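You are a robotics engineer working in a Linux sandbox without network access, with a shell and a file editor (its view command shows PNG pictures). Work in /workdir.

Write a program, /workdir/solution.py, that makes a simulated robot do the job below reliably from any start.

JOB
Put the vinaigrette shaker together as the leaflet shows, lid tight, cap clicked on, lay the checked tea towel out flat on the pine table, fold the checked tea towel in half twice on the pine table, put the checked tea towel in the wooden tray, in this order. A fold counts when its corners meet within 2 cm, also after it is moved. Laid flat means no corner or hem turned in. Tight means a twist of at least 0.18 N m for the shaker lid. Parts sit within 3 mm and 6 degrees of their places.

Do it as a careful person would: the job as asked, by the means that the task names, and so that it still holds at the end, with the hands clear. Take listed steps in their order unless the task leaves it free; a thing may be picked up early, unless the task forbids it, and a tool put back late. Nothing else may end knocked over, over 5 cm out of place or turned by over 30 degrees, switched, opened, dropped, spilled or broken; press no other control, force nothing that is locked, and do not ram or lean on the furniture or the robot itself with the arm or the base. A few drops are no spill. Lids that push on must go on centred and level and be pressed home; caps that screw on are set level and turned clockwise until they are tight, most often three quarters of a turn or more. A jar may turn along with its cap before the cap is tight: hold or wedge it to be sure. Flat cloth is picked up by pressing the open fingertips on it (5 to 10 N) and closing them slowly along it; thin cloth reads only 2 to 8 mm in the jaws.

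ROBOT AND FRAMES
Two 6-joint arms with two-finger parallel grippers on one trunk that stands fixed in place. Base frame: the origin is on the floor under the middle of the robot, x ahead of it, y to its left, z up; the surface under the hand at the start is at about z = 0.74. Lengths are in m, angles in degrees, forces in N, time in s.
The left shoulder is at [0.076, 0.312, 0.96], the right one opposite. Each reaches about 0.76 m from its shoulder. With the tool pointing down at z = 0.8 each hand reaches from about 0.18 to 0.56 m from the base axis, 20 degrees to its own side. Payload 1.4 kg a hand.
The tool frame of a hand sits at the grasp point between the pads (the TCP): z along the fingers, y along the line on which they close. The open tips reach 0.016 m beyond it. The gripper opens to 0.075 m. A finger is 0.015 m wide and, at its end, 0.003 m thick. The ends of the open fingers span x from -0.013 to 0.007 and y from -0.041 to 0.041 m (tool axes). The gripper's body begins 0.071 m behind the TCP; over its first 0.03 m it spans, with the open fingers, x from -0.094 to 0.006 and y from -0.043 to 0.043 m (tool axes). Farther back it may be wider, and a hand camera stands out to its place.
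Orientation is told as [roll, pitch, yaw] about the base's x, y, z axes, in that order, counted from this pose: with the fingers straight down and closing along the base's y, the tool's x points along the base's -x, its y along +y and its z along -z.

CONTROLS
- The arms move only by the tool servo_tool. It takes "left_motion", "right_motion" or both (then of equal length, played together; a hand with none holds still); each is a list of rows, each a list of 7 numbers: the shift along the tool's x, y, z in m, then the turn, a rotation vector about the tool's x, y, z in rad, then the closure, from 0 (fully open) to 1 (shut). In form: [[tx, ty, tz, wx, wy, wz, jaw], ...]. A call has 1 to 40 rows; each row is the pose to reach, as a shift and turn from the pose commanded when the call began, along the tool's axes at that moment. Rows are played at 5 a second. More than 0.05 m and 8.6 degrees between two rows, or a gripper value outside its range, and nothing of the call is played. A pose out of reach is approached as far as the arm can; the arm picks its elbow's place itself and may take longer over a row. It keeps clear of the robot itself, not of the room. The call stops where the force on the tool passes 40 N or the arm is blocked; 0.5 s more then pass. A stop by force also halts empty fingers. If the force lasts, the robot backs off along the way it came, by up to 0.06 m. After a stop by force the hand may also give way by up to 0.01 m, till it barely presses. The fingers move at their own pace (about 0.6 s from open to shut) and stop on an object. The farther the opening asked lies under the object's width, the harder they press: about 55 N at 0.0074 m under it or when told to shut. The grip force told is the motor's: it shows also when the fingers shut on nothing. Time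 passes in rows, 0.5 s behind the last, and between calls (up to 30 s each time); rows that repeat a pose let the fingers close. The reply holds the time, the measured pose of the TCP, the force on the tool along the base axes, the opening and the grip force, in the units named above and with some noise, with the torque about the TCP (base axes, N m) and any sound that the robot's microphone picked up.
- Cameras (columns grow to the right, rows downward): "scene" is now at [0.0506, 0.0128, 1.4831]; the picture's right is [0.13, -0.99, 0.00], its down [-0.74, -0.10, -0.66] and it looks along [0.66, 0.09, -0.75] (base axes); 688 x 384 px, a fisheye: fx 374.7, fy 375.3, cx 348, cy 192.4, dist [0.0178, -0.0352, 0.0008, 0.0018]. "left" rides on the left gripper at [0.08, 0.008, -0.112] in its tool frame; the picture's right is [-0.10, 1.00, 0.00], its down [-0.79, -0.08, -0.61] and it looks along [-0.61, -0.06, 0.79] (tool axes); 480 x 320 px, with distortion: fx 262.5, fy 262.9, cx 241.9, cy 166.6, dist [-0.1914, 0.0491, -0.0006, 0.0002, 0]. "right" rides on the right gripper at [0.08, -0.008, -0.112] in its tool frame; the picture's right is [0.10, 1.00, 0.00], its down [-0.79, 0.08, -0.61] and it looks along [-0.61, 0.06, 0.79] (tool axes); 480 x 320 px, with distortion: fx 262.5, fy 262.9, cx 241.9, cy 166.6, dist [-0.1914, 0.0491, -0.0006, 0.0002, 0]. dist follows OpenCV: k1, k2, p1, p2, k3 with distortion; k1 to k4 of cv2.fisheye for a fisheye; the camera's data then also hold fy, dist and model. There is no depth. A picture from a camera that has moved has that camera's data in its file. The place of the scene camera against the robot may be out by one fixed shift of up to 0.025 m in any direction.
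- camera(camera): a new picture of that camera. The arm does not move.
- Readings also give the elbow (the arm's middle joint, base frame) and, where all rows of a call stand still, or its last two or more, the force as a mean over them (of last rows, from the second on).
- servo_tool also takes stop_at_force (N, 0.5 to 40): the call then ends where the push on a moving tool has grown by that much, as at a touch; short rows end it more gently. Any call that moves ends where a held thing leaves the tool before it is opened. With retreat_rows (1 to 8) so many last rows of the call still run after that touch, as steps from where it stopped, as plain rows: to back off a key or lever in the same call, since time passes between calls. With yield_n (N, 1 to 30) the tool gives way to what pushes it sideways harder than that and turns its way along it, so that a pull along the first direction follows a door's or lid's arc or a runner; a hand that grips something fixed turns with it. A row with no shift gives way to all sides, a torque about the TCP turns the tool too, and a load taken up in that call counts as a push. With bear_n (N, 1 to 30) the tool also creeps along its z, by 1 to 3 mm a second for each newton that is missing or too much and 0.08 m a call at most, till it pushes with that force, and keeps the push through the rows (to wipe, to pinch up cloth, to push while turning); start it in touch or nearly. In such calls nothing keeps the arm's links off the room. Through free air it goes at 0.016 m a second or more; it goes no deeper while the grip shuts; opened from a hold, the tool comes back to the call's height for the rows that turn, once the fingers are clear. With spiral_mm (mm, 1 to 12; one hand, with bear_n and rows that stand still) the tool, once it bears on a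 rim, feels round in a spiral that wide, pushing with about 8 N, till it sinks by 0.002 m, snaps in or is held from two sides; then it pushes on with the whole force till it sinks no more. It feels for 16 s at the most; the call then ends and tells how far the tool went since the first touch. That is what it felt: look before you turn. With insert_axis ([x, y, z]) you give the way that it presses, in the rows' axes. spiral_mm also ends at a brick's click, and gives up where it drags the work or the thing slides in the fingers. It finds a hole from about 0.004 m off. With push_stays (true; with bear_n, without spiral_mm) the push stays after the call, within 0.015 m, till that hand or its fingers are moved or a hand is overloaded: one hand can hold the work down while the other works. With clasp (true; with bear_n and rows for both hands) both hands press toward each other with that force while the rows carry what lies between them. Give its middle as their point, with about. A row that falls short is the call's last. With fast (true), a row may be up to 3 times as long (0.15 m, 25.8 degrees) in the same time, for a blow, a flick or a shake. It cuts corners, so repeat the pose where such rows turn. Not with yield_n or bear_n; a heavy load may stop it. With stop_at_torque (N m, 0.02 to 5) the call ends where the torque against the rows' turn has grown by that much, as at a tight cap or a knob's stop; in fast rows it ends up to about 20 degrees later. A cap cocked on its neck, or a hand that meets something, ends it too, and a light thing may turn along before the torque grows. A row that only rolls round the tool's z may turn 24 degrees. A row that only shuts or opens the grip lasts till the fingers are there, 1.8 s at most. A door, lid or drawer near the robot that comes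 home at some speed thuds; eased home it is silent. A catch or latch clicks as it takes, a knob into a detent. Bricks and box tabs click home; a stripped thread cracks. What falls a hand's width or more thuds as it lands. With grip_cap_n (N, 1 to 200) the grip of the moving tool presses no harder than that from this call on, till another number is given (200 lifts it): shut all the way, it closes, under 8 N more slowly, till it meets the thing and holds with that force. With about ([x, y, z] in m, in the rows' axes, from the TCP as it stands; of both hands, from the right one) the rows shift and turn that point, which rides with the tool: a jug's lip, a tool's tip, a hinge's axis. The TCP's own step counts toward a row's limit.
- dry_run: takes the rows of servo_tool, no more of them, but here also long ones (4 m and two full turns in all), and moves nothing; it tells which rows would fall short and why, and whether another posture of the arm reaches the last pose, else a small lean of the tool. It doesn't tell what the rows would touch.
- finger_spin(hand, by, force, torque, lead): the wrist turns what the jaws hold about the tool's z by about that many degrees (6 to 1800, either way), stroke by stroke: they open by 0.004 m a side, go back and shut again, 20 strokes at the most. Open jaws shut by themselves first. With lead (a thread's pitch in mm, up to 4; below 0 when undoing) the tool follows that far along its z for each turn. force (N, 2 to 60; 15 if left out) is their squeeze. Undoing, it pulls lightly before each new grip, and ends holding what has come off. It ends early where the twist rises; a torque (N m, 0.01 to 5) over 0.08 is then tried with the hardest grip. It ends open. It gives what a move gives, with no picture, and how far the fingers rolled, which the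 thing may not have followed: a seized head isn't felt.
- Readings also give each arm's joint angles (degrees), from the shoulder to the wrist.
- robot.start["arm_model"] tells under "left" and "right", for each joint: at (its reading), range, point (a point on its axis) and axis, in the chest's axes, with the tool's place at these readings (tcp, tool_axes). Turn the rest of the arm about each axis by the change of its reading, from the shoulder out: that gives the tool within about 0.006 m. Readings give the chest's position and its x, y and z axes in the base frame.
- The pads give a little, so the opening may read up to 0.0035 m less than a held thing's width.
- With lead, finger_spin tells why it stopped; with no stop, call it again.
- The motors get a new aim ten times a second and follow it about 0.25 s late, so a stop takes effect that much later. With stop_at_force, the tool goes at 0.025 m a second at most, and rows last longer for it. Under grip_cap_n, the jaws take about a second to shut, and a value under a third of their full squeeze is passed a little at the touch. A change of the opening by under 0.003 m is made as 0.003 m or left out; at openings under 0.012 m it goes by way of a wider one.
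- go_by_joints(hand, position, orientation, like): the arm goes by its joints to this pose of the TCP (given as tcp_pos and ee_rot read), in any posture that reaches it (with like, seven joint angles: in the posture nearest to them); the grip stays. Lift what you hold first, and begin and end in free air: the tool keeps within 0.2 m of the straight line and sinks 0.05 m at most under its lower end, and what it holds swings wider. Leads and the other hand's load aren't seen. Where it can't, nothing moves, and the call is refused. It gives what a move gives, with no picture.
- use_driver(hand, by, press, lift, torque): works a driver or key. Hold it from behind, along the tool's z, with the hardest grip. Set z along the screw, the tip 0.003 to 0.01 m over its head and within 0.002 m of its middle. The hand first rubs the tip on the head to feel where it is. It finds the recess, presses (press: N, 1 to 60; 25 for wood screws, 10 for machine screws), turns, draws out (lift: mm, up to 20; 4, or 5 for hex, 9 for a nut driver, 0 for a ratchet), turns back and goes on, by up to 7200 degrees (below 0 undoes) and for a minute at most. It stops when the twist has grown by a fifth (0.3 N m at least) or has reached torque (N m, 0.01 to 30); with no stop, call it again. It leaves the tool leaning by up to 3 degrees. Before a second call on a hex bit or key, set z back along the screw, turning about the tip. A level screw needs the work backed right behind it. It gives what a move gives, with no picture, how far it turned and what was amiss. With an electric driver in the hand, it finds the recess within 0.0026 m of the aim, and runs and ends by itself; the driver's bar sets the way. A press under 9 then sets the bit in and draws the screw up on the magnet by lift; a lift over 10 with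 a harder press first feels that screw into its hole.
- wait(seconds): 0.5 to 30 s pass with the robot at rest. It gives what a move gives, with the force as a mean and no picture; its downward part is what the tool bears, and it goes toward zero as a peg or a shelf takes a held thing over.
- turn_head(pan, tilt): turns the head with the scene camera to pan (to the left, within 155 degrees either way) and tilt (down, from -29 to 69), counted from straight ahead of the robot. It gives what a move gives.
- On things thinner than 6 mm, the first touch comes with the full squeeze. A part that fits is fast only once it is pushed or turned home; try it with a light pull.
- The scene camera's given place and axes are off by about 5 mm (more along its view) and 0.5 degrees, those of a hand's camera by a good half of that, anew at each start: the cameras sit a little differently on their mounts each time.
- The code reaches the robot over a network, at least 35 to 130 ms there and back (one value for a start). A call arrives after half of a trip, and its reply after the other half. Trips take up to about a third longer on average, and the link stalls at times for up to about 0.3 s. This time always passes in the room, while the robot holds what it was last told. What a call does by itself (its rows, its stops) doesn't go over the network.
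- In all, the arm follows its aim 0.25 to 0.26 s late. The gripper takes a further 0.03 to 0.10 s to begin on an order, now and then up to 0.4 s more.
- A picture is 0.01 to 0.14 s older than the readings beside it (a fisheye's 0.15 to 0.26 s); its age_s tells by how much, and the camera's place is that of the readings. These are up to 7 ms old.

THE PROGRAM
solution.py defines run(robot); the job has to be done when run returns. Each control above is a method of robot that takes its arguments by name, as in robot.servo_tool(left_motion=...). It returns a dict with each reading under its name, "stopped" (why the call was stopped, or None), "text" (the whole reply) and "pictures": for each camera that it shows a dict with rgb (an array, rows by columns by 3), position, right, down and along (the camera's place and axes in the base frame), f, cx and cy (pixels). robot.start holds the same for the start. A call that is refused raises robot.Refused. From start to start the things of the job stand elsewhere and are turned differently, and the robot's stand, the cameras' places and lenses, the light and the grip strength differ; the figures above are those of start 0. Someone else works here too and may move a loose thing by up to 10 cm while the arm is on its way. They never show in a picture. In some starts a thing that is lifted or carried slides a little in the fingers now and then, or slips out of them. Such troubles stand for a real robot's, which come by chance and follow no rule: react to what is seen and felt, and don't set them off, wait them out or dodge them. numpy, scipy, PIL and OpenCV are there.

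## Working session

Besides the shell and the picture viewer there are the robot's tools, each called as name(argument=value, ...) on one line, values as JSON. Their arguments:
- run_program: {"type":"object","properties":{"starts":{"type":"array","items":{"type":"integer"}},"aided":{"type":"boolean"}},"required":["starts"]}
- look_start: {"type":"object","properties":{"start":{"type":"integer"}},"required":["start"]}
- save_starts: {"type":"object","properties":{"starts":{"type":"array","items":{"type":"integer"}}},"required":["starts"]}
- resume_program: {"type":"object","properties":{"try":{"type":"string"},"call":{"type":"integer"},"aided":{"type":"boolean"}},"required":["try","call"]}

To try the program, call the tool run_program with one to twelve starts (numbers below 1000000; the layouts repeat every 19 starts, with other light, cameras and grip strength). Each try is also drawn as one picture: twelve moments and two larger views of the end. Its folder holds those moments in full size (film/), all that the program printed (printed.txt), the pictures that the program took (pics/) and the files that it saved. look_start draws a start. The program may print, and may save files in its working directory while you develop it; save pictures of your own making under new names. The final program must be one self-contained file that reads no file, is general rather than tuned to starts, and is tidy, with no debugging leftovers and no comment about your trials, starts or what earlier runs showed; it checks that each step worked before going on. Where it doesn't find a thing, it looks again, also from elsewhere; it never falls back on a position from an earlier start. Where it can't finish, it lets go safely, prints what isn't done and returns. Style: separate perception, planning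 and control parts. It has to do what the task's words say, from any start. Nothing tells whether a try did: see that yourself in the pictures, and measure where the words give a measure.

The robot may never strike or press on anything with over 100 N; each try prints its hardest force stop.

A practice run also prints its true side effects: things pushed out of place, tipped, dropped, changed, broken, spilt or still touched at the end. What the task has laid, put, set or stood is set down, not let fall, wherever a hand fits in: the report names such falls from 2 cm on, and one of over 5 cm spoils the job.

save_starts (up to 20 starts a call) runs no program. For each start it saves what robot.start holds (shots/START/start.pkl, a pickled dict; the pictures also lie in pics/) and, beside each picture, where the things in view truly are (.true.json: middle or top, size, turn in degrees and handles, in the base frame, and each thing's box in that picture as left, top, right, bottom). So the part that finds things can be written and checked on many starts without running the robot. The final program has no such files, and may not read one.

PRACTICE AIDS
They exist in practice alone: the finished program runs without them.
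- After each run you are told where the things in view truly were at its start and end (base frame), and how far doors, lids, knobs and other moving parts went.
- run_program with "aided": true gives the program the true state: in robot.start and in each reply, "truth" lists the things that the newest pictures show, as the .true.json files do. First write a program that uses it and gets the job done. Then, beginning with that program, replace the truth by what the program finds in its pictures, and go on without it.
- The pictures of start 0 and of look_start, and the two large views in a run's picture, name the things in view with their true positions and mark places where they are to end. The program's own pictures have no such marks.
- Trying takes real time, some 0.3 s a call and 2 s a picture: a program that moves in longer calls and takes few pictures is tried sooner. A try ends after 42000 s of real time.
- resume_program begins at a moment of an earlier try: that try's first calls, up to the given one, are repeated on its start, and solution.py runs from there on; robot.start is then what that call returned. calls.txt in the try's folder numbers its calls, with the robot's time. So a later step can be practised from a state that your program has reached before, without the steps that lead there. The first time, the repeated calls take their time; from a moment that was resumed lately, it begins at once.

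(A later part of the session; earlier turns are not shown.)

```bash
cd /workdir/dev; sed -n 1,400p src_bak_074/60_towel.py | awk '/^class TowelJob/,0' | head -230
```

```text
class TowelJob(ClothHandler):
    """Opens the towel out, folds it and puts it away."""

    def __init__(self, rig, layout, parts):
        super().__init__(rig, layout, parts)
        self.spread = plan_spread(layout)

    def abreast(self, stations, span, inward=90, **options):
        """Takes both hands, `span` apart, through (along, z) stations over the towel's place."""
        self.carry({arm: [(self.spread.at(along, arm.side * span / 2, z), self.spread.yaw - arm.side * inward)
                          for along, z in stations] for arm in self.rig.arms}, **options)

    def stretch(self, station, span, widest, inward=90):
        """Moves the hands apart till the cloth holds them back. Returns its length between them."""
        self.abreast([station], span, inward)
        while span < widest:
            span += 0.014
            self.abreast([station], span, inward, free=False)
            apart = norm(fingertips(self.rig.left) - fingertips(self.rig.right))
            asked = norm(self.rig.left.target.to_base(TIPS) - self.rig.right.target.to_base(TIPS))
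            trace("stretch", asked, apart, self.rig.right.force[1] - self.rig.left.force[1])  #DBG
            if asked - apart > 0.008:
                break
        trace("stretched", apart, towel_truth(self.rig.look() and None))  #DBG
        return apart

    def take_ends(self):
        """Hangs the towel from one hand and trails its lowest corner over the table for the other."""
        left, right = self.rig.arms
        far, aside = heading(0), heading(90)
        self.pinch_corner(right, replace(self.survey().tip_toward(far), inward=-far), True, inset=0.025)
        start, y = right.target.p, min(self.spread.centre[1] + 0.17, 0.07)
        self.carry({right: [(vec(start[0] - 0.04, start[1], 0.9), None), (vec(0.42, y - 0.04, 1.1), 200),
                            (vec(0.4, y, 1.38), 210)]}, hold=6)
        self.carry({right: [(vec(0.4, y - 0.1, 1.31), 180), (vec(0.4, y - 0.3, 1.17), 140),
                            (vec(0.4, y - 0.52, 1.0), 110)]})
        tip = self.survey().tip_toward(aside)
        tip = self.close_look(left, tip, False).tip_toward(aside, tip.tip, 0.05) or tip
        trace("trailed", tip, towel_truth(tip))  #DBG
        self.pinch_corner(left, tip, False, inset=0.022)

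    def lay_doubled(self, shortest):
        """Lays the towel, held at the ends of a diagonal, so that the other two corners point at the robot.

        Returns the view of it, and those corners by the hand that each is nearer to.
        """
        self.carry({arm: [(at_height(arm.target.p, max(arm.target.p[2], 0.9)), None)] for arm in self.rig.arms}, hold=0)
        self.abreast([(-0.04, 1.09)], shortest - 0.04, hold=0)
        span = self.stretch((-0.1, 1.09), shortest, 0.63) - 0.012
        self.abreast([(-0.14, 1.05), (-0.02, 0.95), (0.14, 0.82)], span)
        cloth = self.survey()
        flaps = {arm: cloth.corner_near(Corner(self.spread.at(-0.1, arm.side * 0.085), heading(self.spread.yaw)), 0.1)
                 for arm in self.rig.arms}
        trace("flaps", [c and (c.tip, round(c.angle), len(cloth.weave_at(c, 0.005).points), towel_truth(c)) for c in flaps.values()], towel_truth())  #DBG
        if None in flaps.values() or flaps[self.rig.left] is flaps[self.rig.right]:
            raise Trouble("the towel's corners do not show")
        top = max(flaps, key=lambda arm: len(cloth.weave_at(flaps[arm], 0.005).points))
        return flaps, top

    def put_down(self, *arms):
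        self.carry({arm: [(self.low(arm.target.to_base(TIPS)), None)] for arm in arms}, pace=0.015)
        self.release(*arms)

    def take_flaps(self, flaps, top):
        """Lets go of the doubled towel and takes it by its two flaps, the upper one first."""
        self.put_down(*self.rig.arms)
        self.withdraw(self.rig.other(top))
        self.pinch_corner(top, self.find_corner(top, flaps[top], False), False)
        self.carry({top: [(top.target.p + vec(0.04, 0.14 * top.side, 0.05), -30 * top.side)]})
        under = self.rig.other(top)
        self.pinch_corner(under, self.find_corner(under, flaps[under], False), False)

    def take_hem(self, flaps, top):
        """Changes one hand over to the upper flap, so that a long hem runs between the hands."""
        self.put_down(top)
        self.pinch_corner(top, self.find_corner(top, flaps[top], False), False)
        self.carry({top: [(top.target.p + vec(0.03, 0, 0.12), None)]}, hold=0)

    def lay_from_hem(self):
        """Hangs the towel by the hem that is held and draws it out over the table, toward the robot."""
        span = self.stretch((0.07, 1.13), 0.41, 0.53, 45) - 0.004
        self.spread = plan_spread(self.layout, (0.72 * span, span + 0.01))
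        far, near, drop = room_beyond(self.layout, self.spread), 0.012 - self.spread.size[0] / 2, self.spread.size[0]
        way = laying(drop)
        self.abreast([(far, way[0][1])], span, 45, hold=5)
        self.abreast([(max(far - ahead, near), z) for ahead, z in way[1:]] + [(near, TABLE + 0.012)], span, 45)
        self.release(*self.rig.arms)
        self.withdraw()
```

```bash
cd /workdir/dev; cp xo.py xp.py; cat >> xp.py <<'EOF'
def ridge2(job,S,spots,axis,gap=0.056,force=9):
    rig=job.rig; way=heading(S.yaw+90*axis); poses=plan_pair(rig.arms,spots,bearing(way)+90,job.room,gap)
    rig.follow({a:[overhead(a,p),p.raised(0.065)] for a,p in poses.items()},gap=WIDEST,grip_cap_n=200)
    for a in poses:
        seen=S.seen_again(spots[a],job.glance(a,spots[a]))
        if seen is not None: poses[a]=poses[a].shifted(seen-spots[a])
    up={a:p.raised(0.02) for a,p in poses.items()}
    rig.straight(up,pace=0.015,gap=gap); rig.settle(up,within=0.002,tries=3)
    press(job,poses,force); level(job,list(poses),gap)
    job.work_jaws({a:np.zeros(3) for a in spots},0)
    miss={a:pleat_miss(job,S,a,axis,gap) for a in spots}
    rig.straight({a:a.pose.raised(0.006) for a in poses},pace=0.01)
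    job.holding|=set(spots); trace([a.opening for a in spots]); job.check_grips()
def hangtest(job,d,inset=0.035,**o):
    L,R=job.rig.arms; S=sheet(job); w,l=S.size
    ridge2(job,S,{L:S.at(d,l/2-inset),R:S.at(d,-l/2+inset)},0,**o)
    cp(job,'held1',(0.14,S.yaw,list(job.sag.values())))
    st={a:station_of(a) for a in job.rig.arms}
    job.carry({a:[replace(s,point=at_height(s.point,TABLE+0.22))] for a,s in st.items()},hold=5); spy('lifted',L,R)
    trace([mm(norm(C()-fingertips(a))) for a in (L,R)])
EOF
./mk.sh xp.py 030_start62 laid 'hangtest(job,0.012)'
```

```text
resume 030_start62 call 379
```

resume_program(try="030_start62", call=379, aided=true)

```text
start 62: the program ran to its end; ended at 836 s after 21 calls; force stops 0; side effects: checked towel is still touched; picture: runs/083_start62/film.png
truly, at the start (base frame, m): vinaigrette shaker middle [0.567, 0.199, 0.767], turned 81.0 degrees; strainer insert middle [0.406, 0.342, 0.754], turned -126.0 degrees; shaker lid middle [0.308, 0.396, 0.764], turned -136.0 degrees; spout cap middle [0.326, 0.236, 0.755], turned -21.0 degrees; checked tea towel middle [0.373, -0.029, 0.764], its own corners [[0.402, -0.084, 0.741], [0.246, 0.004, 0.741], [0.295, -0.092, 0.743], [0.57, -0.007, 0.741]], 16% lying open; pine table top [0.535, -0.05, 0.74], turned -90.0 degrees; linen tray top [0.336, -0.437, 0.745], turned -99.0 degrees; prep board middle [0.36, 0.296, 0.743], turned -94.0 degrees
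truly, at the end (base frame, m): vinaigrette shaker middle [0.387, 0.424, 0.8], turned 4.0 degrees; shaker lid middle [0.387, 0.424, 0.862], turned 98.0 degrees; spout cap middle [0.387, 0.424, 0.878], turned 9.0 degrees; checked tea towel middle [0.419, -0.042, 0.892], its own corners [[0.389, -0.285, 0.795], [0.44, 0.204, 0.814], [0.443, 0.197, 0.841], [0.387, -0.239, 0.827]], 17% lying open; pine table top [0.535, -0.05, 0.74], turned -90.0 degrees; linen tray top [0.336, -0.437, 0.745], turned -99.0 degrees; prep board middle [0.36, 0.296, 0.743], turned -94.0 degrees; wooden tray middle [0.336, -0.437, 0.755], turned -99.0 degrees; shaker leaflet middle [0.772, 0.039, 0.873], turned -96.0 degrees
real 73 calls 400
```

```bash
cd /workdir/dev; ./t.sh 083_start62; ./mk.sh xp.py 030_start62 laid 'hangtest(job,-0.012)'
```

```text
[380] sheet [365, 502] -1.3 [414, -44, 740]
[389] pressed [([-3, 0, -2], (9.0)), ([-1, 1, 7], (10.5))]
[393] level left [(-0.74, -26), (-1.15, 19), (-1.15, 13), (-1.15, 15), (-1.05, 6)] 9.7
[393] level right [(0.06, 27), (0.55, 19), (1.23, 17), (1.63, 11), (1.63, 10)] 10.3
[395] miss left [[12, 10], [-17, -19]]
[396] miss right [[9, 15, 10], [9, -17, -19]]
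[397] [0.0024, 0.0022]
[397] checkpoint held1
[397] carry 0.196 [(5, 5, -92, 0), (3, 3, 89, 0)]
[400] lifted [[388, -285, 55], [441, 204, 74], [443, 197, 101], [387, -239, 87]] [([7, -1, 7], {}), ([1, 0, 1], {})]
[400] [[483, 158, 131, 429], [171, 479, 465, 136]]
resume 030_start62 call 379
```

resume_program(try="030_start62", call=379, aided=true)

```text
start 62: the program ran to its end; ended at 836 s after 19 calls; force stops 0; side effects: checked towel is still touched; picture: runs/084_start62/film.png
truly, at the start (base frame, m): vinaigrette shaker middle [0.567, 0.199, 0.767], turned 81.0 degrees; strainer insert middle [0.406, 0.342, 0.754], turned -126.0 degrees; shaker lid middle [0.308, 0.396, 0.764], turned -136.0 degrees; spout cap middle [0.326, 0.236, 0.755], turned -21.0 degrees; checked tea towel middle [0.373, -0.029, 0.764], its own corners [[0.402, -0.084, 0.741], [0.246, 0.004, 0.741], [0.295, -0.092, 0.743], [0.57, -0.007, 0.741]], 16% lying open; pine table top [0.535, -0.05, 0.74], turned -90.0 degrees; linen tray top [0.336, -0.437, 0.745], turned -99.0 degrees; prep board middle [0.36, 0.296, 0.743], turned -94.0 degrees
truly, at the end (base frame, m): vinaigrette shaker middle [0.387, 0.424, 0.8], turned 4.0 degrees; shaker lid middle [0.387, 0.424, 0.862], turned 98.0 degrees; spout cap middle [0.387, 0.424, 0.878], turned 9.0 degrees; checked tea towel middle [0.392, -0.044, 0.886], its own corners [[0.368, -0.295, 0.827], [0.391, 0.194, 0.825], [0.381, 0.208, 0.823], [0.382, -0.268, 0.794]], 13% lying open; pine table top [0.535, -0.05, 0.74], turned -90.0 degrees; linen tray top [0.336, -0.437, 0.745], turned -99.0 degrees; prep board middle [0.36, 0.296, 0.743], turned -94.0 degrees; wooden tray middle [0.336, -0.437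, 0.755], turned -99.0 degrees; shaker leaflet middle [0.772, 0.039, 0.873], turned -96.0 degrees
real 73 calls 398
```

```bash
cd /workdir/dev; ./t.sh 084_start62; python3 v9.py 083_start62:386:430,084_start62:386:430 4 1.0
```

```text
[380] sheet [365, 502] -1.3 [414, -44, 740]
[390] pressed [([-4, 3, -2], (7.6)), ([-6, 0, 7], (9.8))]
[391] level left [(-1.08, -7), (-1.08, -6)] 9
[391] level right [(1.07, 26), (1.66, 7)] 10.2
[393] miss left [[26, 24], [-12, -14]]
[394] miss right [[23, 22], [-5, -11]]
[395] [0.0024, 0.0022]
[395] checkpoint held1
[395] carry 0.197 [(4, 4, -91, 0), (3, 3, 89, 0)]
[398] lifted [[368, -295, 87], [391, 194, 85], [381, 208, 83], [382, -268, 54]] [([6, -3, 6], {}), ([2, -1, 2], {})]
[398] [[481, 145, 152, 466], [143, 465, 479, 169]]
[395, 396, 399, 400]
[393, 394, 397, 398]
```

View /workdir/view/a.png

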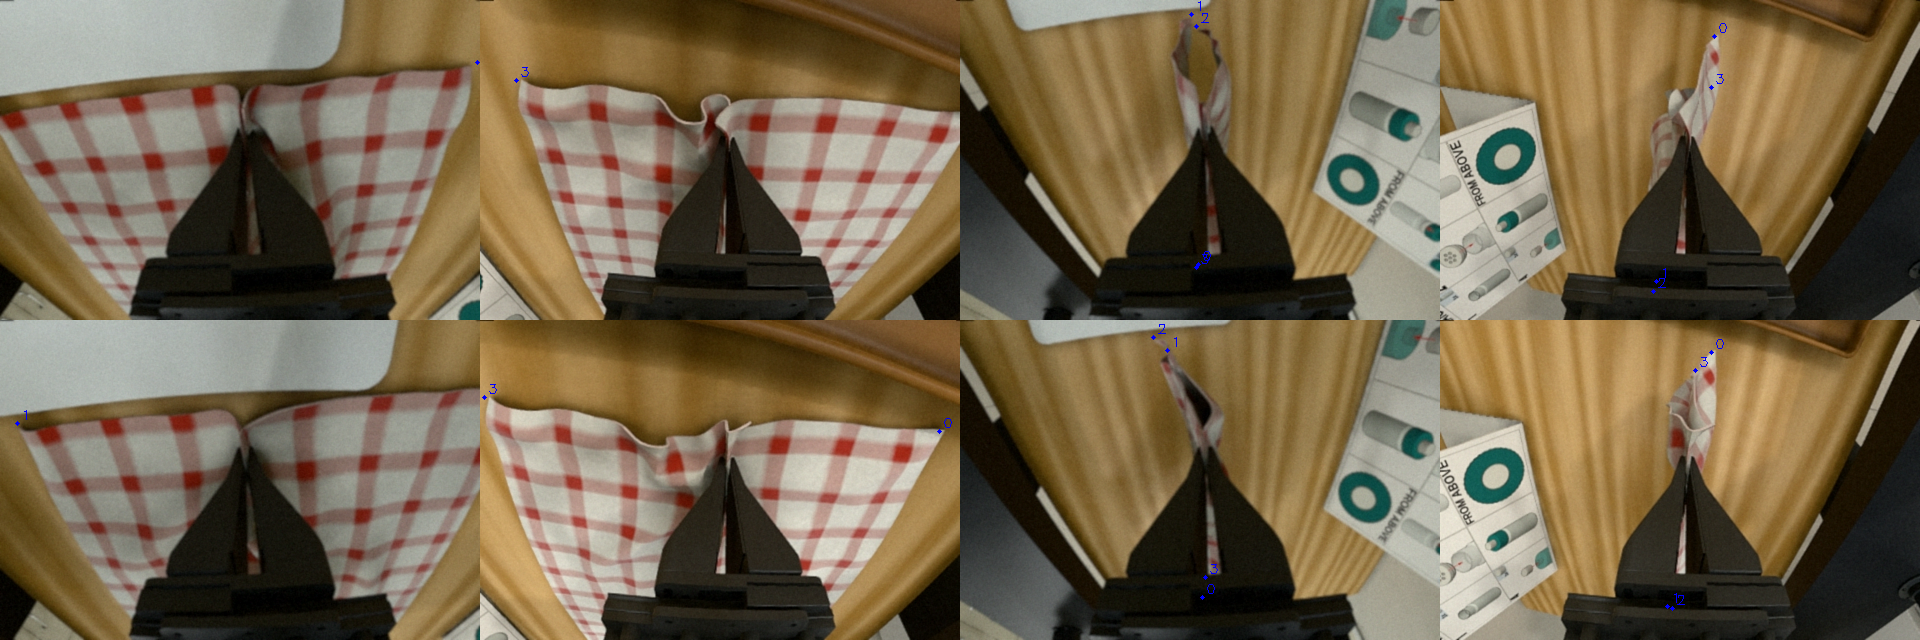

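```bash
cd /workdir/dev; cat >> xp.py <<'EOF'
def lay2(job,short,centre,way,turn=0,extra=0.035,bias=0.006,floor=0.008,back=10,taut=0.004,pull=4,slope=0.004,slack=0.004):
    rig=job.rig; L,R=rig.arms; starts={a:station_of(a) for a in rig.arms}; d=at_height(starts[L].point-starts[R].point,0); half=rotation(UP*turn)@unit(d)*(norm(d)+taut)/2
    job.carry({a:[replace(s,point=at_height(s.point,TABLE+0.03)+unit(d)*a.side*taut/2)] for a,s in starts.items()},hold=0,pace=0.008,push={a:unit(d)*a.side*pull for a in rig.arms})
    top=short+extra+0.02
    job.carry({a:[replace(s,point=at_height(s.point,TABLE+top)+unit(d)*a.side*taut/2)] for a,s in starts.items()},hold=0,push={a:a.load for a in rig.arms})
    st=lambda a,ahead,h,b=0: Station(vec(centre,TABLE)+half*a.side+way*ahead+UP*(h+job.sag[a]*(1-h/top)),starts[a].yaw+turn,rotation(UP*turn)@starts[a].lean-way*b)
    push={a:unit(half)*a.side*pull for a in rig.arms}
    job.carry({a:[st(a,0,top)] for a in rig.arms},hold=8,push=push); spy('hang',L,R); trace([mm(fingertips(a)-(0,0,TABLE)) for a in rig.arms])
    job.carry({a:[st(a,bias,short-0.004)] for a in rig.arms},pace=0.008,push=push); spy('down',L,R)
    heights=np.arange(short-0.025,0.03,-0.025)
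    job.carry({a:[st(a,short-slack-draping(h,slope),h,back*(1-h/short)) for h in heights]+[st(a,short-slack,floor,back)] for a in rig.arms},pace=0.012,push=push); spy('landed',L,R); trace(*gaps())
    rig.relax(L,R); job.release(L,R); job.withdraw()
def relay2(job,short,centre,turn0=0,**o):
    drop,yaw,sag=job.extra; job.sag=dict(zip(job.rig.arms,sag)); job.holding=set(job.rig.arms); lay2(job,short,vec(centre),heading(180),turn0-yaw,**o)
EOF
./mk.sh xp.py 083_start62 held1 'relay2(job,0.13,(0.48,-0.044)); away(job,"fold1")'
```

```text
resume 083_start62 call 397
```

resume_program(try="083_start62", call=397, aided=true)

```text
start 62: the program ran to its end; ended at 871 s after 19 calls; force stops 0; side effects: none; picture: runs/085_start62/film.png
truly, at the start (base frame, m): vinaigrette shaker middle [0.567, 0.199, 0.767], turned 81.0 degrees; strainer insert middle [0.406, 0.342, 0.754], turned -126.0 degrees; shaker lid middle [0.308, 0.396, 0.764], turned -136.0 degrees; spout cap middle [0.326, 0.236, 0.755], turned -21.0 degrees; checked tea towel middle [0.373, -0.029, 0.764], its own corners [[0.402, -0.084, 0.741], [0.246, 0.004, 0.741], [0.295, -0.092, 0.743], [0.57, -0.007, 0.741]], 16% lying open; pine table top [0.535, -0.05, 0.74], turned -90.0 degrees; linen tray top [0.336, -0.437, 0.745], turned -99.0 degrees; prep board middle [0.36, 0.296, 0.743], turned -94.0 degrees
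truly, at the end (base frame, m): vinaigrette shaker middle [0.387, 0.424, 0.8], turned 4.0 degrees; shaker lid middle [0.387, 0.424, 0.862], turned 98.0 degrees; spout cap middle [0.387, 0.424, 0.878], turned 9.0 degrees; checked tea towel middle [0.409, -0.046, 0.746], its own corners [[0.453, -0.295, 0.743], [0.467, 0.197, 0.745], [0.481, 0.198, 0.741], [0.458, -0.227, 0.755]], 38% lying open; pine table top [0.535, -0.05, 0.74], turned -90.0 degrees; linen tray top [0.336, -0.437, 0.745], turned -99.0 degrees; wooden tray middle [0.336, -0.437, 0.755], turned -99.0 degrees; prep board middle [0.36, 0.296, 0.743], turned -94.0 degrees
[416] fold1 c1-c0 [14, 492, 2] c2-c3 [23, 425, -14] c3-c0 [5, 68, 12] max 494 494 open 0.38 top 0.771
real 111 calls 416
```

```bash
cd /workdir/dev; ./t.sh 085_start62; python3 v9.py 085_start62:386:430 3 1.0 s
```

```text
[397] carry 0.199 [(1, 1, -92, 0), (1, 1, 89, 0)]
[398] carry 0.201 [(4, 4, -92, 0), (3, 3, 89, 0)]
[399] carry 0.212 [(8, 8, -90, 0), (7, 7, 90, 0)]
[402] hang [[463, -290, 21], [500, 203, 36], [500, 203, 70], [476, -270, 58]] [([8, 5, 6], {}), ([1, -8, 2], {})]
[402] [[492, 171, 191], [477, -261, 187]]
[402] carry 0.203 [(4, 0, -90, 0), (3, 0, 90, 0)]
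[405] down [[452, -293, 4], [479, 202, 9], [496, 203, 14], [470, -265, 1]] [([9, 4, 7], {}), ([6, -6, 3], {})]
[405] carry 0.179 [(6, 4, -90, 0), (6, 2, 90, 0)]
[408] landed [[453, -294, 3], [464, 201, 6], [477, 203, 1], [456, -229, 17]] [([2, 6, 1], {}), ([1, -6, 2], {})]
[408] c1-c0 [11, 495, 3] c2-c3 [21, 432, -16] c3-c0 [3, 65, 14] max 498 498 open 0.37 top 0.773
[412] opened [[453, -295, 3], [467, 196, 5], [481, 198, 1], [458, -227, 14]] [([17, -7, 5], {}), ([4, -4, 2], {})]
[416] fold1 c1-c0 [14, 492, 2] c2-c3 [23, 425, -14] c3-c0 [5, 68, 12] max 494 494 open 0.38 top 0.771
[416] checkpoint fold1
[401, 402, 404, 405, 407, 408, 411, 412, 416]
```

View /workdir/view/a.png

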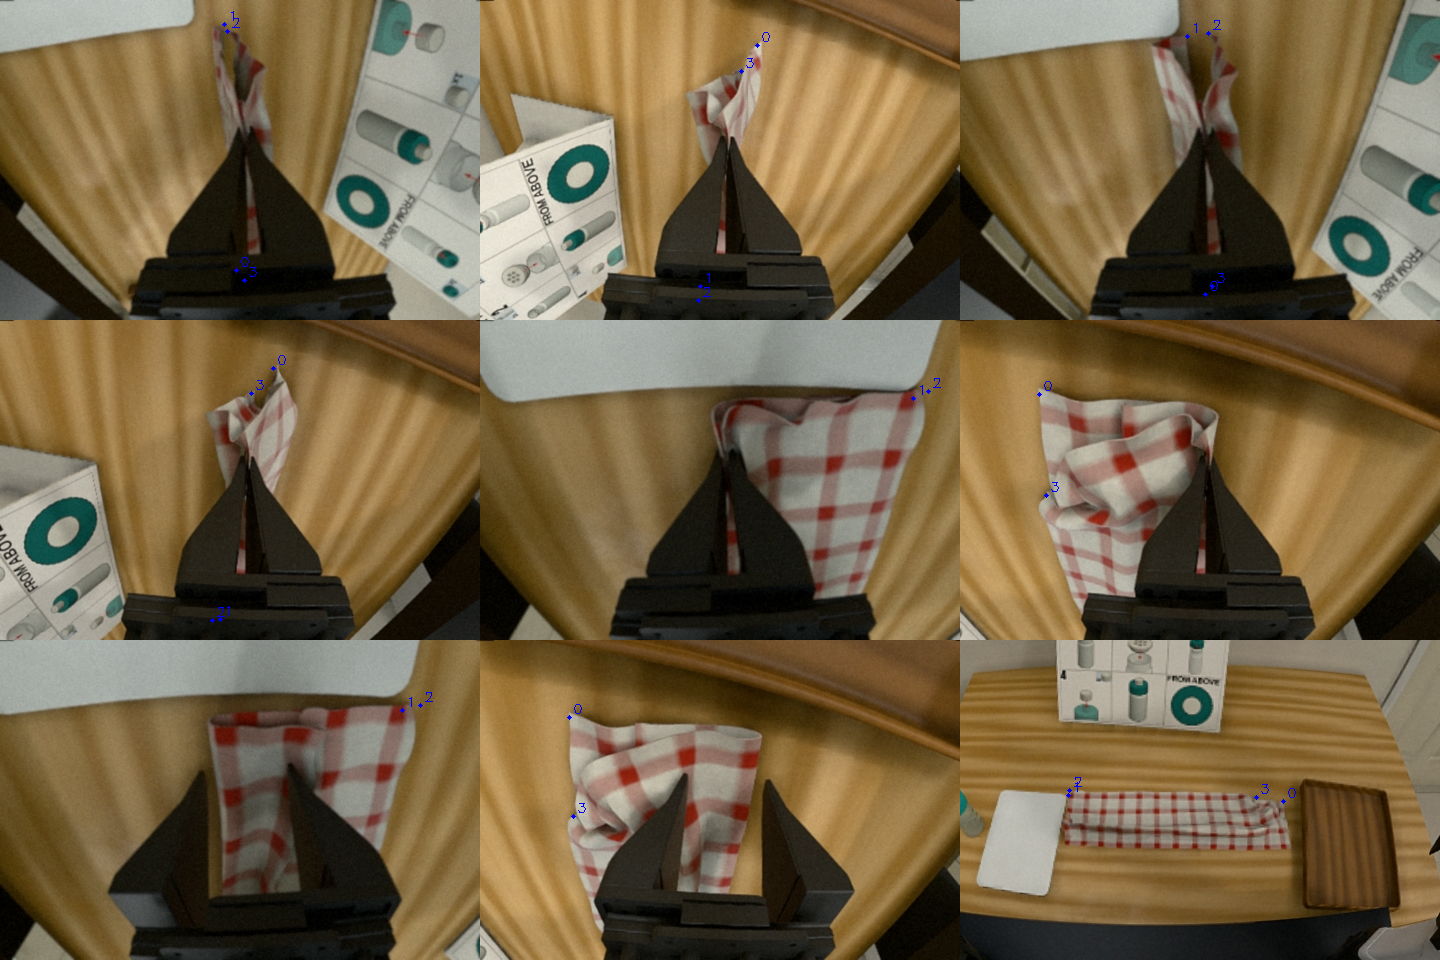

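```bash
cd /workdir/dev; cat >> xp.py <<'EOF'
def foldM(job,d=0.012,inset=0.012,short=0.13,far=0.48,gap=0.056,force=9,**o):
    L,R=job.rig.arms; S=sheet(job); w,l=S.size
    ridge2(job,S,{L:S.at(d,l/2-inset),R:S.at(d,-l/2+inset)},0,gap,force)
    cp(job,'held1',(0.14,S.yaw,list(job.sag.values())))
    lay2(job,short,vec(far,S.at(0,0)[1]),heading(180),-S.yaw,**o); away(job,'fold1')
EOF
./mk.sh xp.py 030_start62 laid 'foldM(job)'
```

```text
resume 030_start62 call 379
```

resume_program(try="030_start62", call=379, aided=true)

```text
start 62: the program ran to its end; ended at 861 s after 37 calls; force stops 0; side effects: none; picture: runs/086_start62/film.png
truly, at the start (base frame, m): vinaigrette shaker middle [0.567, 0.199, 0.767], turned 81.0 degrees; strainer insert middle [0.406, 0.342, 0.754], turned -126.0 degrees; shaker lid middle [0.308, 0.396, 0.764], turned -136.0 degrees; spout cap middle [0.326, 0.236, 0.755], turned -21.0 degrees; checked tea towel middle [0.373, -0.029, 0.764], its own corners [[0.402, -0.084, 0.741], [0.246, 0.004, 0.741], [0.295, -0.092, 0.743], [0.57, -0.007, 0.741]], 16% lying open; pine table top [0.535, -0.05, 0.74], turned -90.0 degrees; linen tray top [0.336, -0.437, 0.745], turned -99.0 degrees; prep board middle [0.36, 0.296, 0.743], turned -94.0 degrees
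truly, at the end (base frame, m): vinaigrette shaker middle [0.387, 0.424, 0.8], turned 4.0 degrees; shaker lid middle [0.387, 0.424, 0.862], turned 98.0 degrees; spout cap middle [0.387, 0.424, 0.878], turned 9.0 degrees; checked tea towel middle [0.411, -0.044, 0.745], its own corners [[0.472, -0.291, 0.742], [0.483, 0.201, 0.744], [0.488, 0.198, 0.743], [0.474, -0.283, 0.742]], 44% lying open; pine table top [0.535, -0.05, 0.74], turned -90.0 degrees; linen tray top [0.336, -0.437, 0.745], turned -99.0 degrees; wooden tray middle [0.336, -0.437, 0.755], turned -99.0 degrees; prep board middle [0.36, 0.296, 0.743], turned -94.0 degrees
[416] fold1 c1-c0 [11, 492, 2] c2-c3 [14, 481, 1] c3-c0 [2, 8, 0] max 492 492 open 0.44 top 0.769
real 132 calls 416
```

```bash
cd /workdir/dev; ./t.sh 086_start62; python3 v9.py 086_start62:386:430 4 1.0 s
```

```text
[380] sheet [365, 502] -1.3 [414, -44, 740]
[389] pressed [([-5, 1, -2], (8.4)), ([-2, 0, 8], (8.6))]
[393] level left [(-0.91, -11), (-0.91, -17), (-1.01, -3), (-1.01, -2), (-1.01, 1)] 9.6
[393] level right [(-0.15, 35), (0.05, 16), (0.83, 17), (1.13, 13), (1.42, 10)] 8.5
[395] miss left [[8, 10], [-8, -10]]
[396] miss right [[8, 10], [3, 4, 3]]
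[397] [0.0024, 0.0022]
[397] checkpoint held1
[397] carry 0.242 [(1, 1, -91, 0), (2, 2, 89, 0)]
[398] carry 0.245 [(3, 3, -91, 0), (3, 3, 89, 0)]
[399] carry 0.253 [(7, 7, -90, 0), (7, 7, 90, 0)]
[402] hang [[467, -290, 19], [490, 206, 35], [491, 206, 32], [477, -281, 23]] [([5, 9, 5], {}), ([-4, -13, 0], {})]
[402] [[487, 199, 190], [474, -290, 185]]
[402] carry 0.246 [(3, 0, -90, 0), (4, 1, 90, 0)]
[405] down [[471, -290, 1], [485, 204, 4], [490, 202, 1], [487, -281, 10]] [([7, 11, 5], {}), ([2, -10, 0], {})]
[405] carry 0.227 [(6, 3, -90, 0), (6, 3, 90, 0)]
[408] landed [[471, -291, 2], [484, 202, 4], [489, 199, 4], [475, -281, 1]] [([-1, 9, 6], {}), ([-2, -10, 2], {})]
[408] c1-c0 [13, 493, 2] c2-c3 [14, 480, 3] c3-c0 [4, 10, -1] max 493 493 open 0.39 top 0.77
[412] opened [[472, -291, 2], [483, 201, 4], [488, 198, 4], [474, -283, 2]] [([10, -5, 6], {}), ([-2, -3, 1], {})]
[416] fold1 c1-c0 [11, 492, 2] c2-c3 [14, 481, 1] c3-c0 [2, 8, 0] max 492 492 open 0.44 top 0.769
[416] checkpoint fold1
[395, 396, 401, 402, 404, 405, 407, 408, 411, 412, 416]
```

View /workdir/view/a.png

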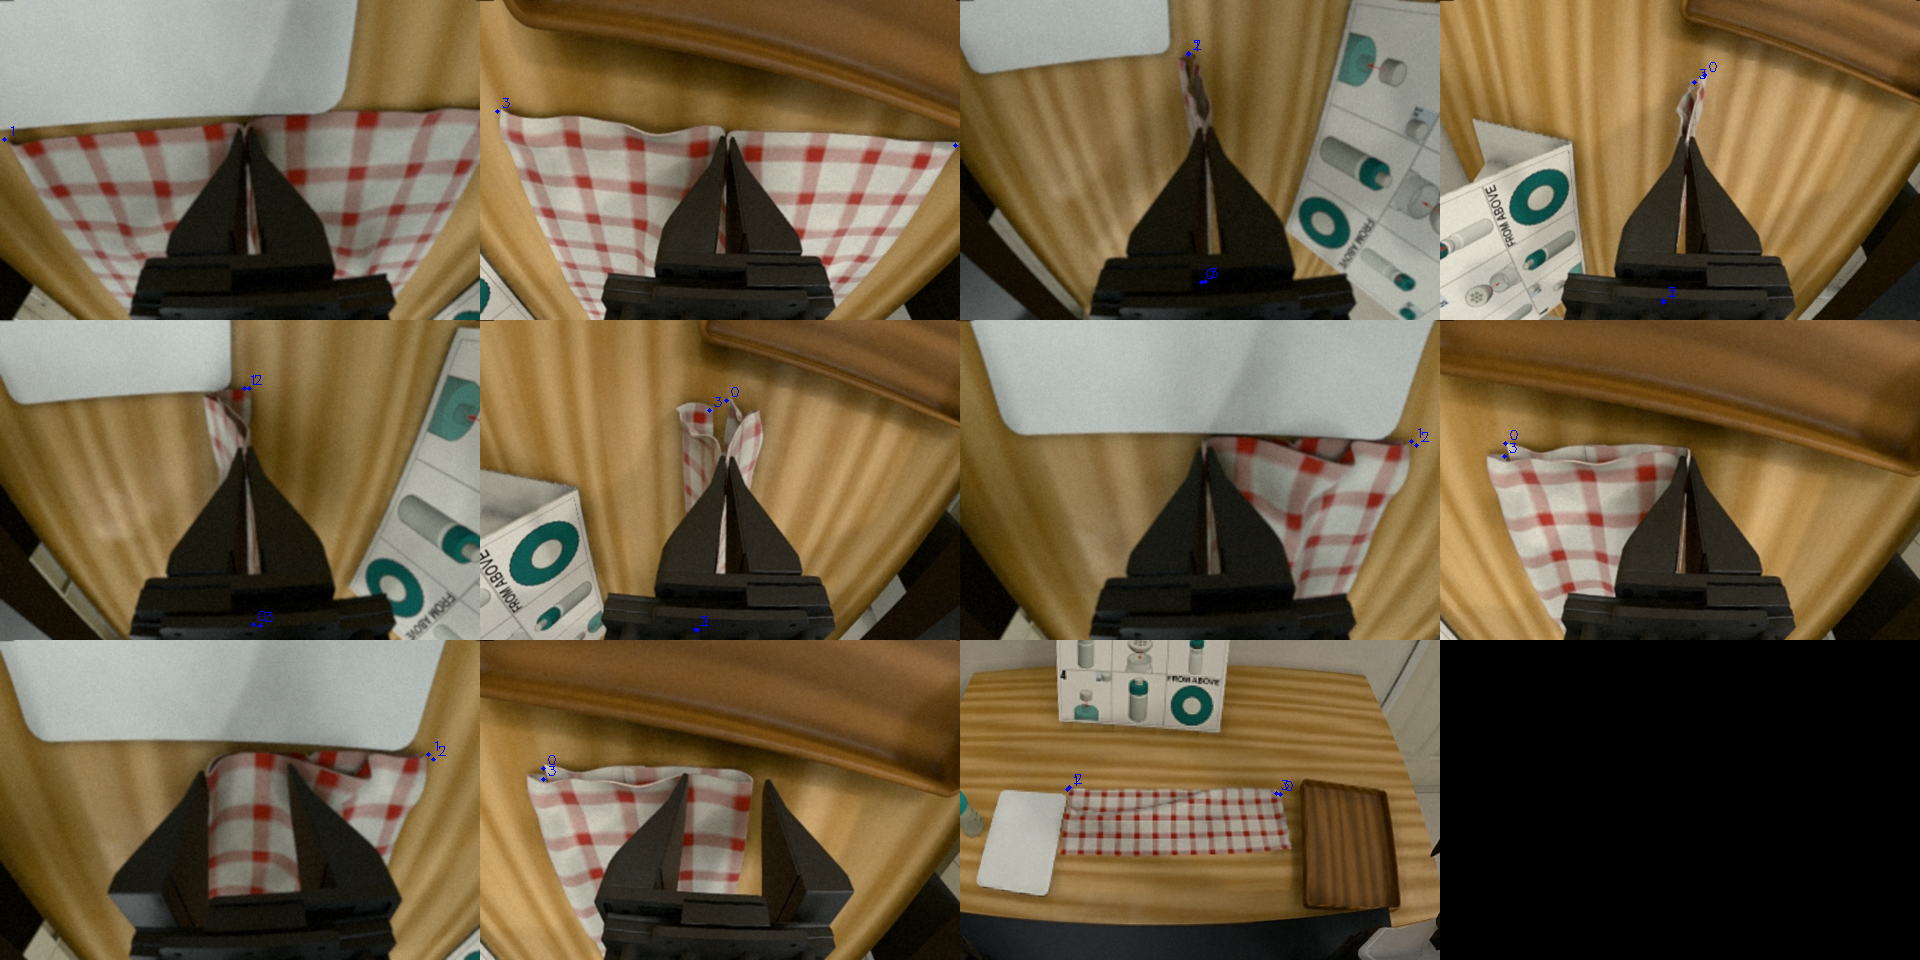

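```bash
cd /workdir/dev; cat >> xp.py <<'EOF'
def foldY(job,d=0.0,inset=0.012,far=0.52,gap=0.056,force=9,less=0.02,**o):
    L,R=job.rig.arms; S=sheet(job,40); w,l=S.size
    ridge2(job,S,{L:S.at(w/2-inset,d),R:S.at(-w/2+inset,d)},1,gap,force)
    cp(job,'held2',(0.14,S.yaw,list(job.sag.values())))
    lay2(job,l/2-less,vec(far,-0.05),heading(180),90-S.yaw,**o); away(job,'fold2')
EOF
./mk.sh xp.py 030_start62 laid 'foldM(job,d=0,short=0.162,far=0.485,extra=0.01,bias=0.012,slack=-0.004); swivel(job,sheet(job),(0.385,-0.03),44); away(job,"turned"); foldY(job,extra=0.01,bias=0.012,slack=-0.004)'
```

```text
resume 030_start62 call 379
```

resume_program(try="030_start62", call=379, aided=true)

```text
start 62: the program ran to its end; ended at 892 s after 51 calls; force stops 0; side effects: none; picture: runs/087_start62/film.png
truly, at the start (base frame, m): vinaigrette shaker middle [0.567, 0.199, 0.767], turned 81.0 degrees; strainer insert middle [0.406, 0.342, 0.754], turned -126.0 degrees; shaker lid middle [0.308, 0.396, 0.764], turned -136.0 degrees; spout cap middle [0.326, 0.236, 0.755], turned -21.0 degrees; checked tea towel middle [0.373, -0.029, 0.764], its own corners [[0.402, -0.084, 0.741], [0.246, 0.004, 0.741], [0.295, -0.092, 0.743], [0.57, -0.007, 0.741]], 16% lying open; pine table top [0.535, -0.05, 0.74], turned -90.0 degrees; linen tray top [0.336, -0.437, 0.745], turned -99.0 degrees; prep board middle [0.36, 0.296, 0.743], turned -94.0 degrees
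truly, at the end (base frame, m): vinaigrette shaker middle [0.387, 0.424, 0.8], turned 4.0 degrees; shaker lid middle [0.387, 0.424, 0.862], turned 98.0 degrees; spout cap middle [0.387, 0.424, 0.878], turned 9.0 degrees; checked tea towel middle [0.361, -0.039, 0.743], its own corners [[0.537, -0.227, 0.741], [0.307, 0.21, 0.742], [0.318, 0.218, 0.748], [0.544, -0.218, 0.741]], 50% lying open; pine table top [0.535, -0.05, 0.74], turned -90.0 degrees; linen tray top [0.336, -0.437, 0.745], turned -99.0 degrees; wooden tray middle [0.336, -0.437, 0.755], turned -99.0 degrees; prep board middle [0.36, 0.296, 0.743], turned -94.0 degrees
[418] fold1 c1-c0 [6, 498, 5] c2-c3 [12, 486, 0] c3-c0 [11, 6, 0] max 498 498 open 0.51 top 0.755
[429] turned c1-c0 [-230, 437, 1] c2-c3 [-226, 436, 7] c3-c0 [7, 9, 0] max 496 496 open 0.5 top 0.755
[430] dge2
    rig=job.rig; way=heading(S.yaw+90*axis); poses=plan_pair(rig.arms,spots,bearing(way)+90,job.room,gap)
                                                   ~~~~~~~~~^^^^^^^^^^^^^^^^^^^^^^^^^^^^^^^^^^^^^^^^^^^^^
  File "solution.py", line 2650, in plan_pair
    raise Trouble('no room for both hands')
<run_path>.Trouble: no room for both hands

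real 196 calls 430
```

```bash
cd /workdir/dev; ./t.sh 087_start62; python3 v9.py 087_start62:400:530 5 0.8 s
```

```text
[380] sheet [365, 502] -1.3 [414, -44, 740]
[389] pressed [([-4, 0, -2], (8.4)), ([-3, 2, 8], (11.6))]
[395] level left [(-0.91, -8), (-0.91, -11), (-0.91, -13), (-1.01, 1), (-1.01, -1), (-1.01, 2), (-1.01, 5)] 9.4
[395] level right [(0.38, 28), (0.97, 19), (1.37, 10), (1.37, 18), (1.86, -17), (1.86, -14), (1.86, -4)] 11.9
[397] miss left [[-1, -4, -1], [-5, -9]]
[398] miss right [[2, -4], [-6, -11]]
[399] [0.0024, 0.0024]
[399] checkpoint held1
[399] carry 0.242 [(1, 1, -92, 0), (1, 1, 89, 0)]
[400] carry 0.244 [(3, 3, -92, 0), (2, 2, 89, 0)]
[401] carry 0.252 [(7, 7, -90, 0), (7, 7, 90, 0)]
[404] hang [[492, -294, 43], [509, 203, 57], [504, 197, 43], [495, -286, 35]] [([11, 6, 7], {}), ([5, -10, 4], {})]
[404] [[500, 193, 199], [485, -285, 196]]
[404] carry 0.247 [(1, 1, -90, 0), (1, 1, 90, 0)]
[407] down [[485, -294, 12], [497, 202, 16], [492, 196, 1], [489, -286, 5]] [([6, 8, -1], {}), ([7, -7, 5], {})]
[407] carry 0.227 [(6, 4, -90, 0), (6, 2, 90, 0)]
[410] landed [[463, -296, 1], [469, 203, 6], [486, 198, 1], [474, -289, 1]] [([1, 7, 1], {}), ([1, -7, 1], {})]
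[410] c1-c0 [6, 499, 5] c2-c3 [12, 487, 0] c3-c0 [11, 7, 0] max 499 499 open 0.48 top 0.763
[414] opened [[463, -295, 1], [469, 203, 6], [486, 197, 1], [474, -289, 1]] [([1, 3, -2], {}), ([4, -3, 1], {})]
[418] fold1 c1-c0 [6, 498, 5] c2-c3 [12, 486, 0] c3-c0 [11, 6, 0] max 498 498 open 0.51 top 0.755
[418] checkpoint fold1
[419] sheet [182, 505] -0.4 [393, -46, 740]
[424] pressed [([-8, -9, 1], (6.4)), ([-6, 8, 8], (4.9))]
[425] [array([ 2.7, -0.6,  3.4]), array([-4.6, -2.2,  0.7])]
[429] turned c1-c0 [-230, 437, 1] c2-c3 [-226, 436, 7] c3-c0 [7, 9, 0] max 496 496 open 0.5 top 0.755
[429] checkpoint turned
[430] sheet [184, 506] 28.5 [364, -35, 740]
[430] dge2
    rig=job.rig; way=heading(S.yaw+90*axis); poses=plan_pair(rig.arms,spots,bearing(way)+90,job.room,gap)
                                                   ~~~~~~~~~^^^^^^^^^^^^^^^^^^^^^^^^^^^^^^^^^^^^^^^^^^^^^
  File "solution.py", line 2650, in plan_pair
    raise Trouble('no room for both hands')
<run_path>.Trouble: no room for both hands

[403, 404, 406, 407, 409, 410, 413, 414, 418, 419, 429, 430]
```

View /workdir/view/a.png

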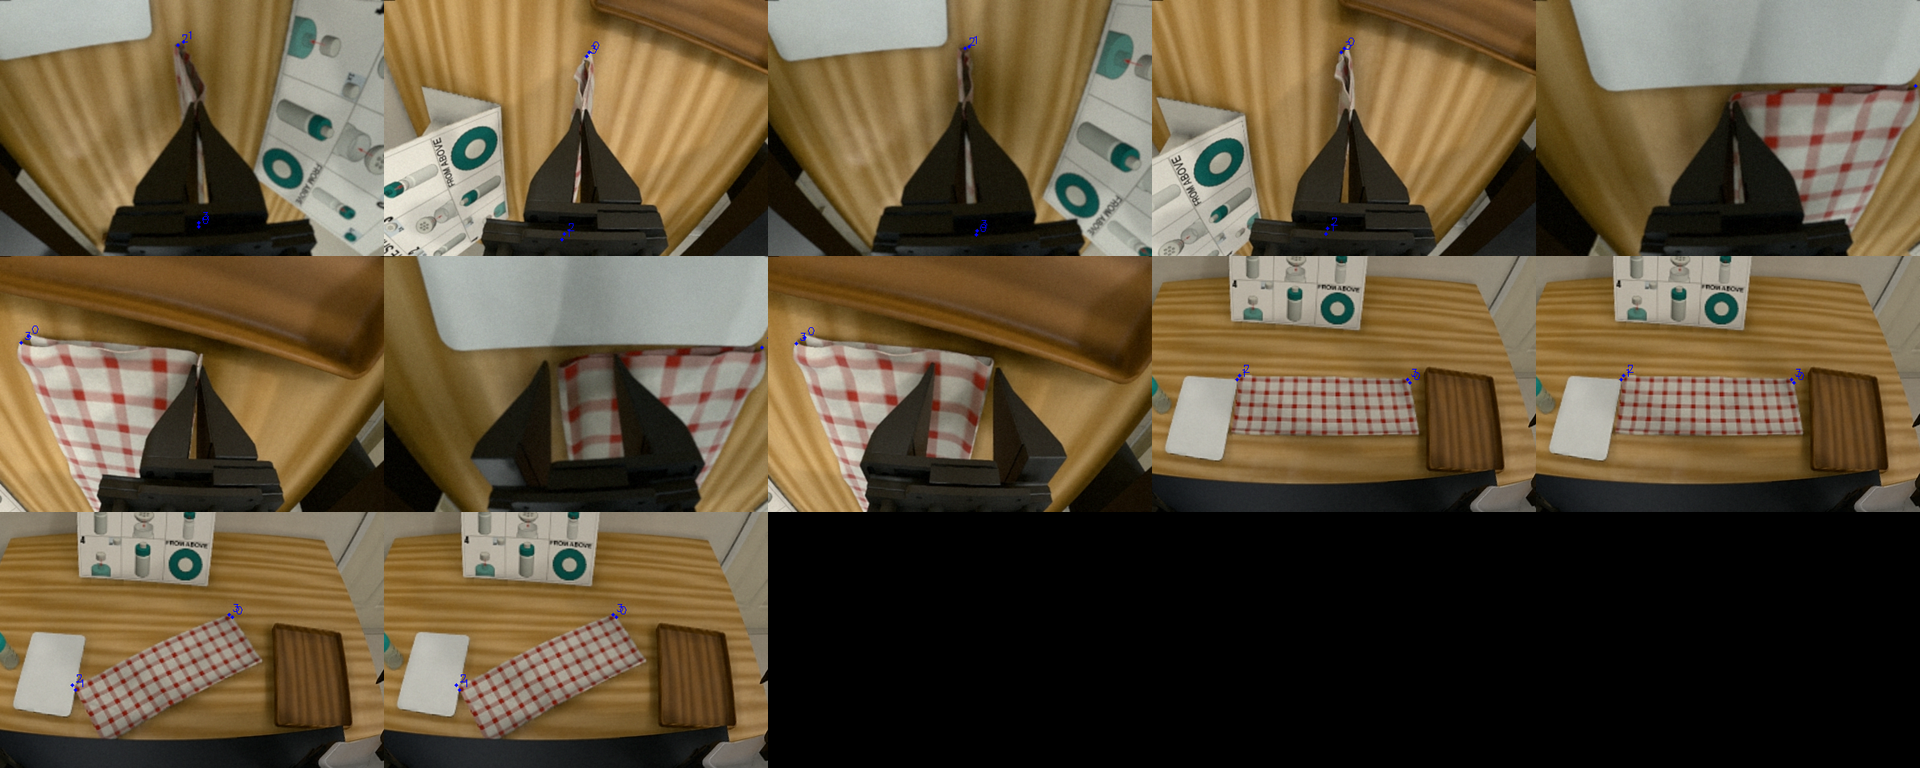

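```bash
cd /workdir/dev; cat >> xp.py <<'EOF'
def swivel(job,S,centre,yaw,reach=0.14,bear=6):
    rig=job.rig; poses={a:job.plan(a,S.at(0,reach*a.side),[(0,S.yaw)],0.05) for a in rig.arms}
    rig.follow({a:[overhead(a,p),p.raised(0.02)] for a,p in poses.items()},gap=0.05,hold=0); press(job,poses,5); c=S.at(0,0)
    rig.follow({a:[a.target.turned(rotation(UP*(yaw-S.yaw)*k),c).shifted((vec(centre,TABLE)-c)*k) for k in np.linspace(0,1,7)[1:]] for a in poses},pace=0.012,push={a:a.load for a in poses},free=False,bear_n=bear)
    trace([np.round(a.force,1) for a in poses],[mm(fingertips(a)) for a in poses]); rig.straight({a:overhead(a,a.target,0.82) for a in poses},pace=0.015,hold=0); job.withdraw()
EOF
./mk.sh xp.py 087_start62 fold1 'swivel(job,sheet(job),(0.385,-0.03),44); away(job,"turned"); foldY(job,extra=0.01,bias=0.012,slack=-0.004)'
```

```text
resume 087_start62 call 418
```

resume_program(try="087_start62", call=418, aided=true)

```text
start 62: the program ran to its end; ended at 882 s after 7 calls; force stops 0; side effects: none; picture: runs/088_start62/film.png
truly, at the start (base frame, m): vinaigrette shaker middle [0.567, 0.199, 0.767], turned 81.0 degrees; strainer insert middle [0.406, 0.342, 0.754], turned -126.0 degrees; shaker lid middle [0.308, 0.396, 0.764], turned -136.0 degrees; spout cap middle [0.326, 0.236, 0.755], turned -21.0 degrees; checked tea towel middle [0.373, -0.029, 0.764], its own corners [[0.402, -0.084, 0.741], [0.246, 0.004, 0.741], [0.295, -0.092, 0.743], [0.57, -0.007, 0.741]], 16% lying open; pine table top [0.535, -0.05, 0.74], turned -90.0 degrees; linen tray top [0.336, -0.437, 0.745], turned -99.0 degrees; prep board middle [0.36, 0.296, 0.743], turned -94.0 degrees
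truly, at the end (base frame, m): vinaigrette shaker middle [0.387, 0.424, 0.8], turned 4.0 degrees; shaker lid middle [0.387, 0.424, 0.862], turned 98.0 degrees; checked tea towel middle [0.396, -0.027, 0.742], its own corners [[0.615, -0.168, 0.741], [0.297, 0.209, 0.743], [0.307, 0.219, 0.748], [0.619, -0.156, 0.741]], 51% lying open; pine table top [0.535, -0.05, 0.74], turned -90.0 degrees; linen tray top [0.336, -0.437, 0.745], turned -99.0 degrees; prep board middle [0.36, 0.296, 0.743], turned -94.0 degrees; wooden tray middle [0.336, -0.437, 0.755], turned -99.0 degrees; shaker leaflet middle [0.772, 0.039, 0.873], turned -96.0 degrees
[425] play(tracks, **options)
           ~~~~~~~~~^^^^^^^^^^^^^^^^^^^
  File "solution.py", line 1803, in play
    if self._servo(list(batch), motions, options):
       ~~~~~~~~~~~^^^^^^^^^^^^^^^^^^^^^^^^^^^^^^^
  File "solution.py", line 1819, in _servo
    raise Trouble("the arm fell short of its way")
<run_path>.Trouble: the arm fell short of its way

real 30 calls 425
```

```bash
cd /workdir/dev; ./t.sh 088_start62; python3 v9.py 088_start62:421:530 5 0.8 s
```

```text
[419] sheet [183, 505] -0.5 [393, -45, 740]
[422] pressed [([-14, -5, 1], (5.8)), ([-4, 9, 8], (5.8))]
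[423] [array([4. , 0.4, 9.3]), array([-6. , -2.6,  6.7])] [[296, 66, 742], [474, -124, 749]]
[425]    > right hand out of reach, approached as far as the arm can: row 5 (row 5: joint 4 at its end (1 is at the shoulder); short by 0.032 m and 4.0 degrees)
[425] play(tracks, **options)
           ~~~~~~~~~^^^^^^^^^^^^^^^^^^^
  File "solution.py", line 1803, in play
    if self._servo(list(batch), motions, options):
       ~~~~~~~~~~~^^^^^^^^^^^^^^^^^^^^^^^^^^^^^^^
  File "solution.py", line 1819, in _servo
    raise Trouble("the arm fell short of its way")
<run_path>.Trouble: the arm fell short of its way

[]Traceback (most recent call last):
  File "/workdir/dev/v9.py", line 13, in <module>
    show(ims,int(sys.argv[2]),float(sys.argv[3]))
    ~~~~^^^^^^^^^^^^^^^^^^^^^^^^^^^^^^^^^^^^^^^^^
  File "/workdir/dev/env.py", line 6, in show
    def show(ims,cols=2,scale=1.0,out='/workdir/view/a.png'): mont.mont([np.ascontiguousarray(i) for i in ims],out,cols,scale)
                                                              ~~~~~~~~~^^^^^^^^^^^^^^^^^^^^^^^^^^^^^^^^^^^^^^^^^^^^^^^^^^^^^^^
  File "/workdir/dev/mont.py", line 12, in mont
    w=max(i.width for i in ims); h=max(i.height for i in ims); rows=-(-len(ims)//cols)
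ValueError: max() iterable argument is empty
```

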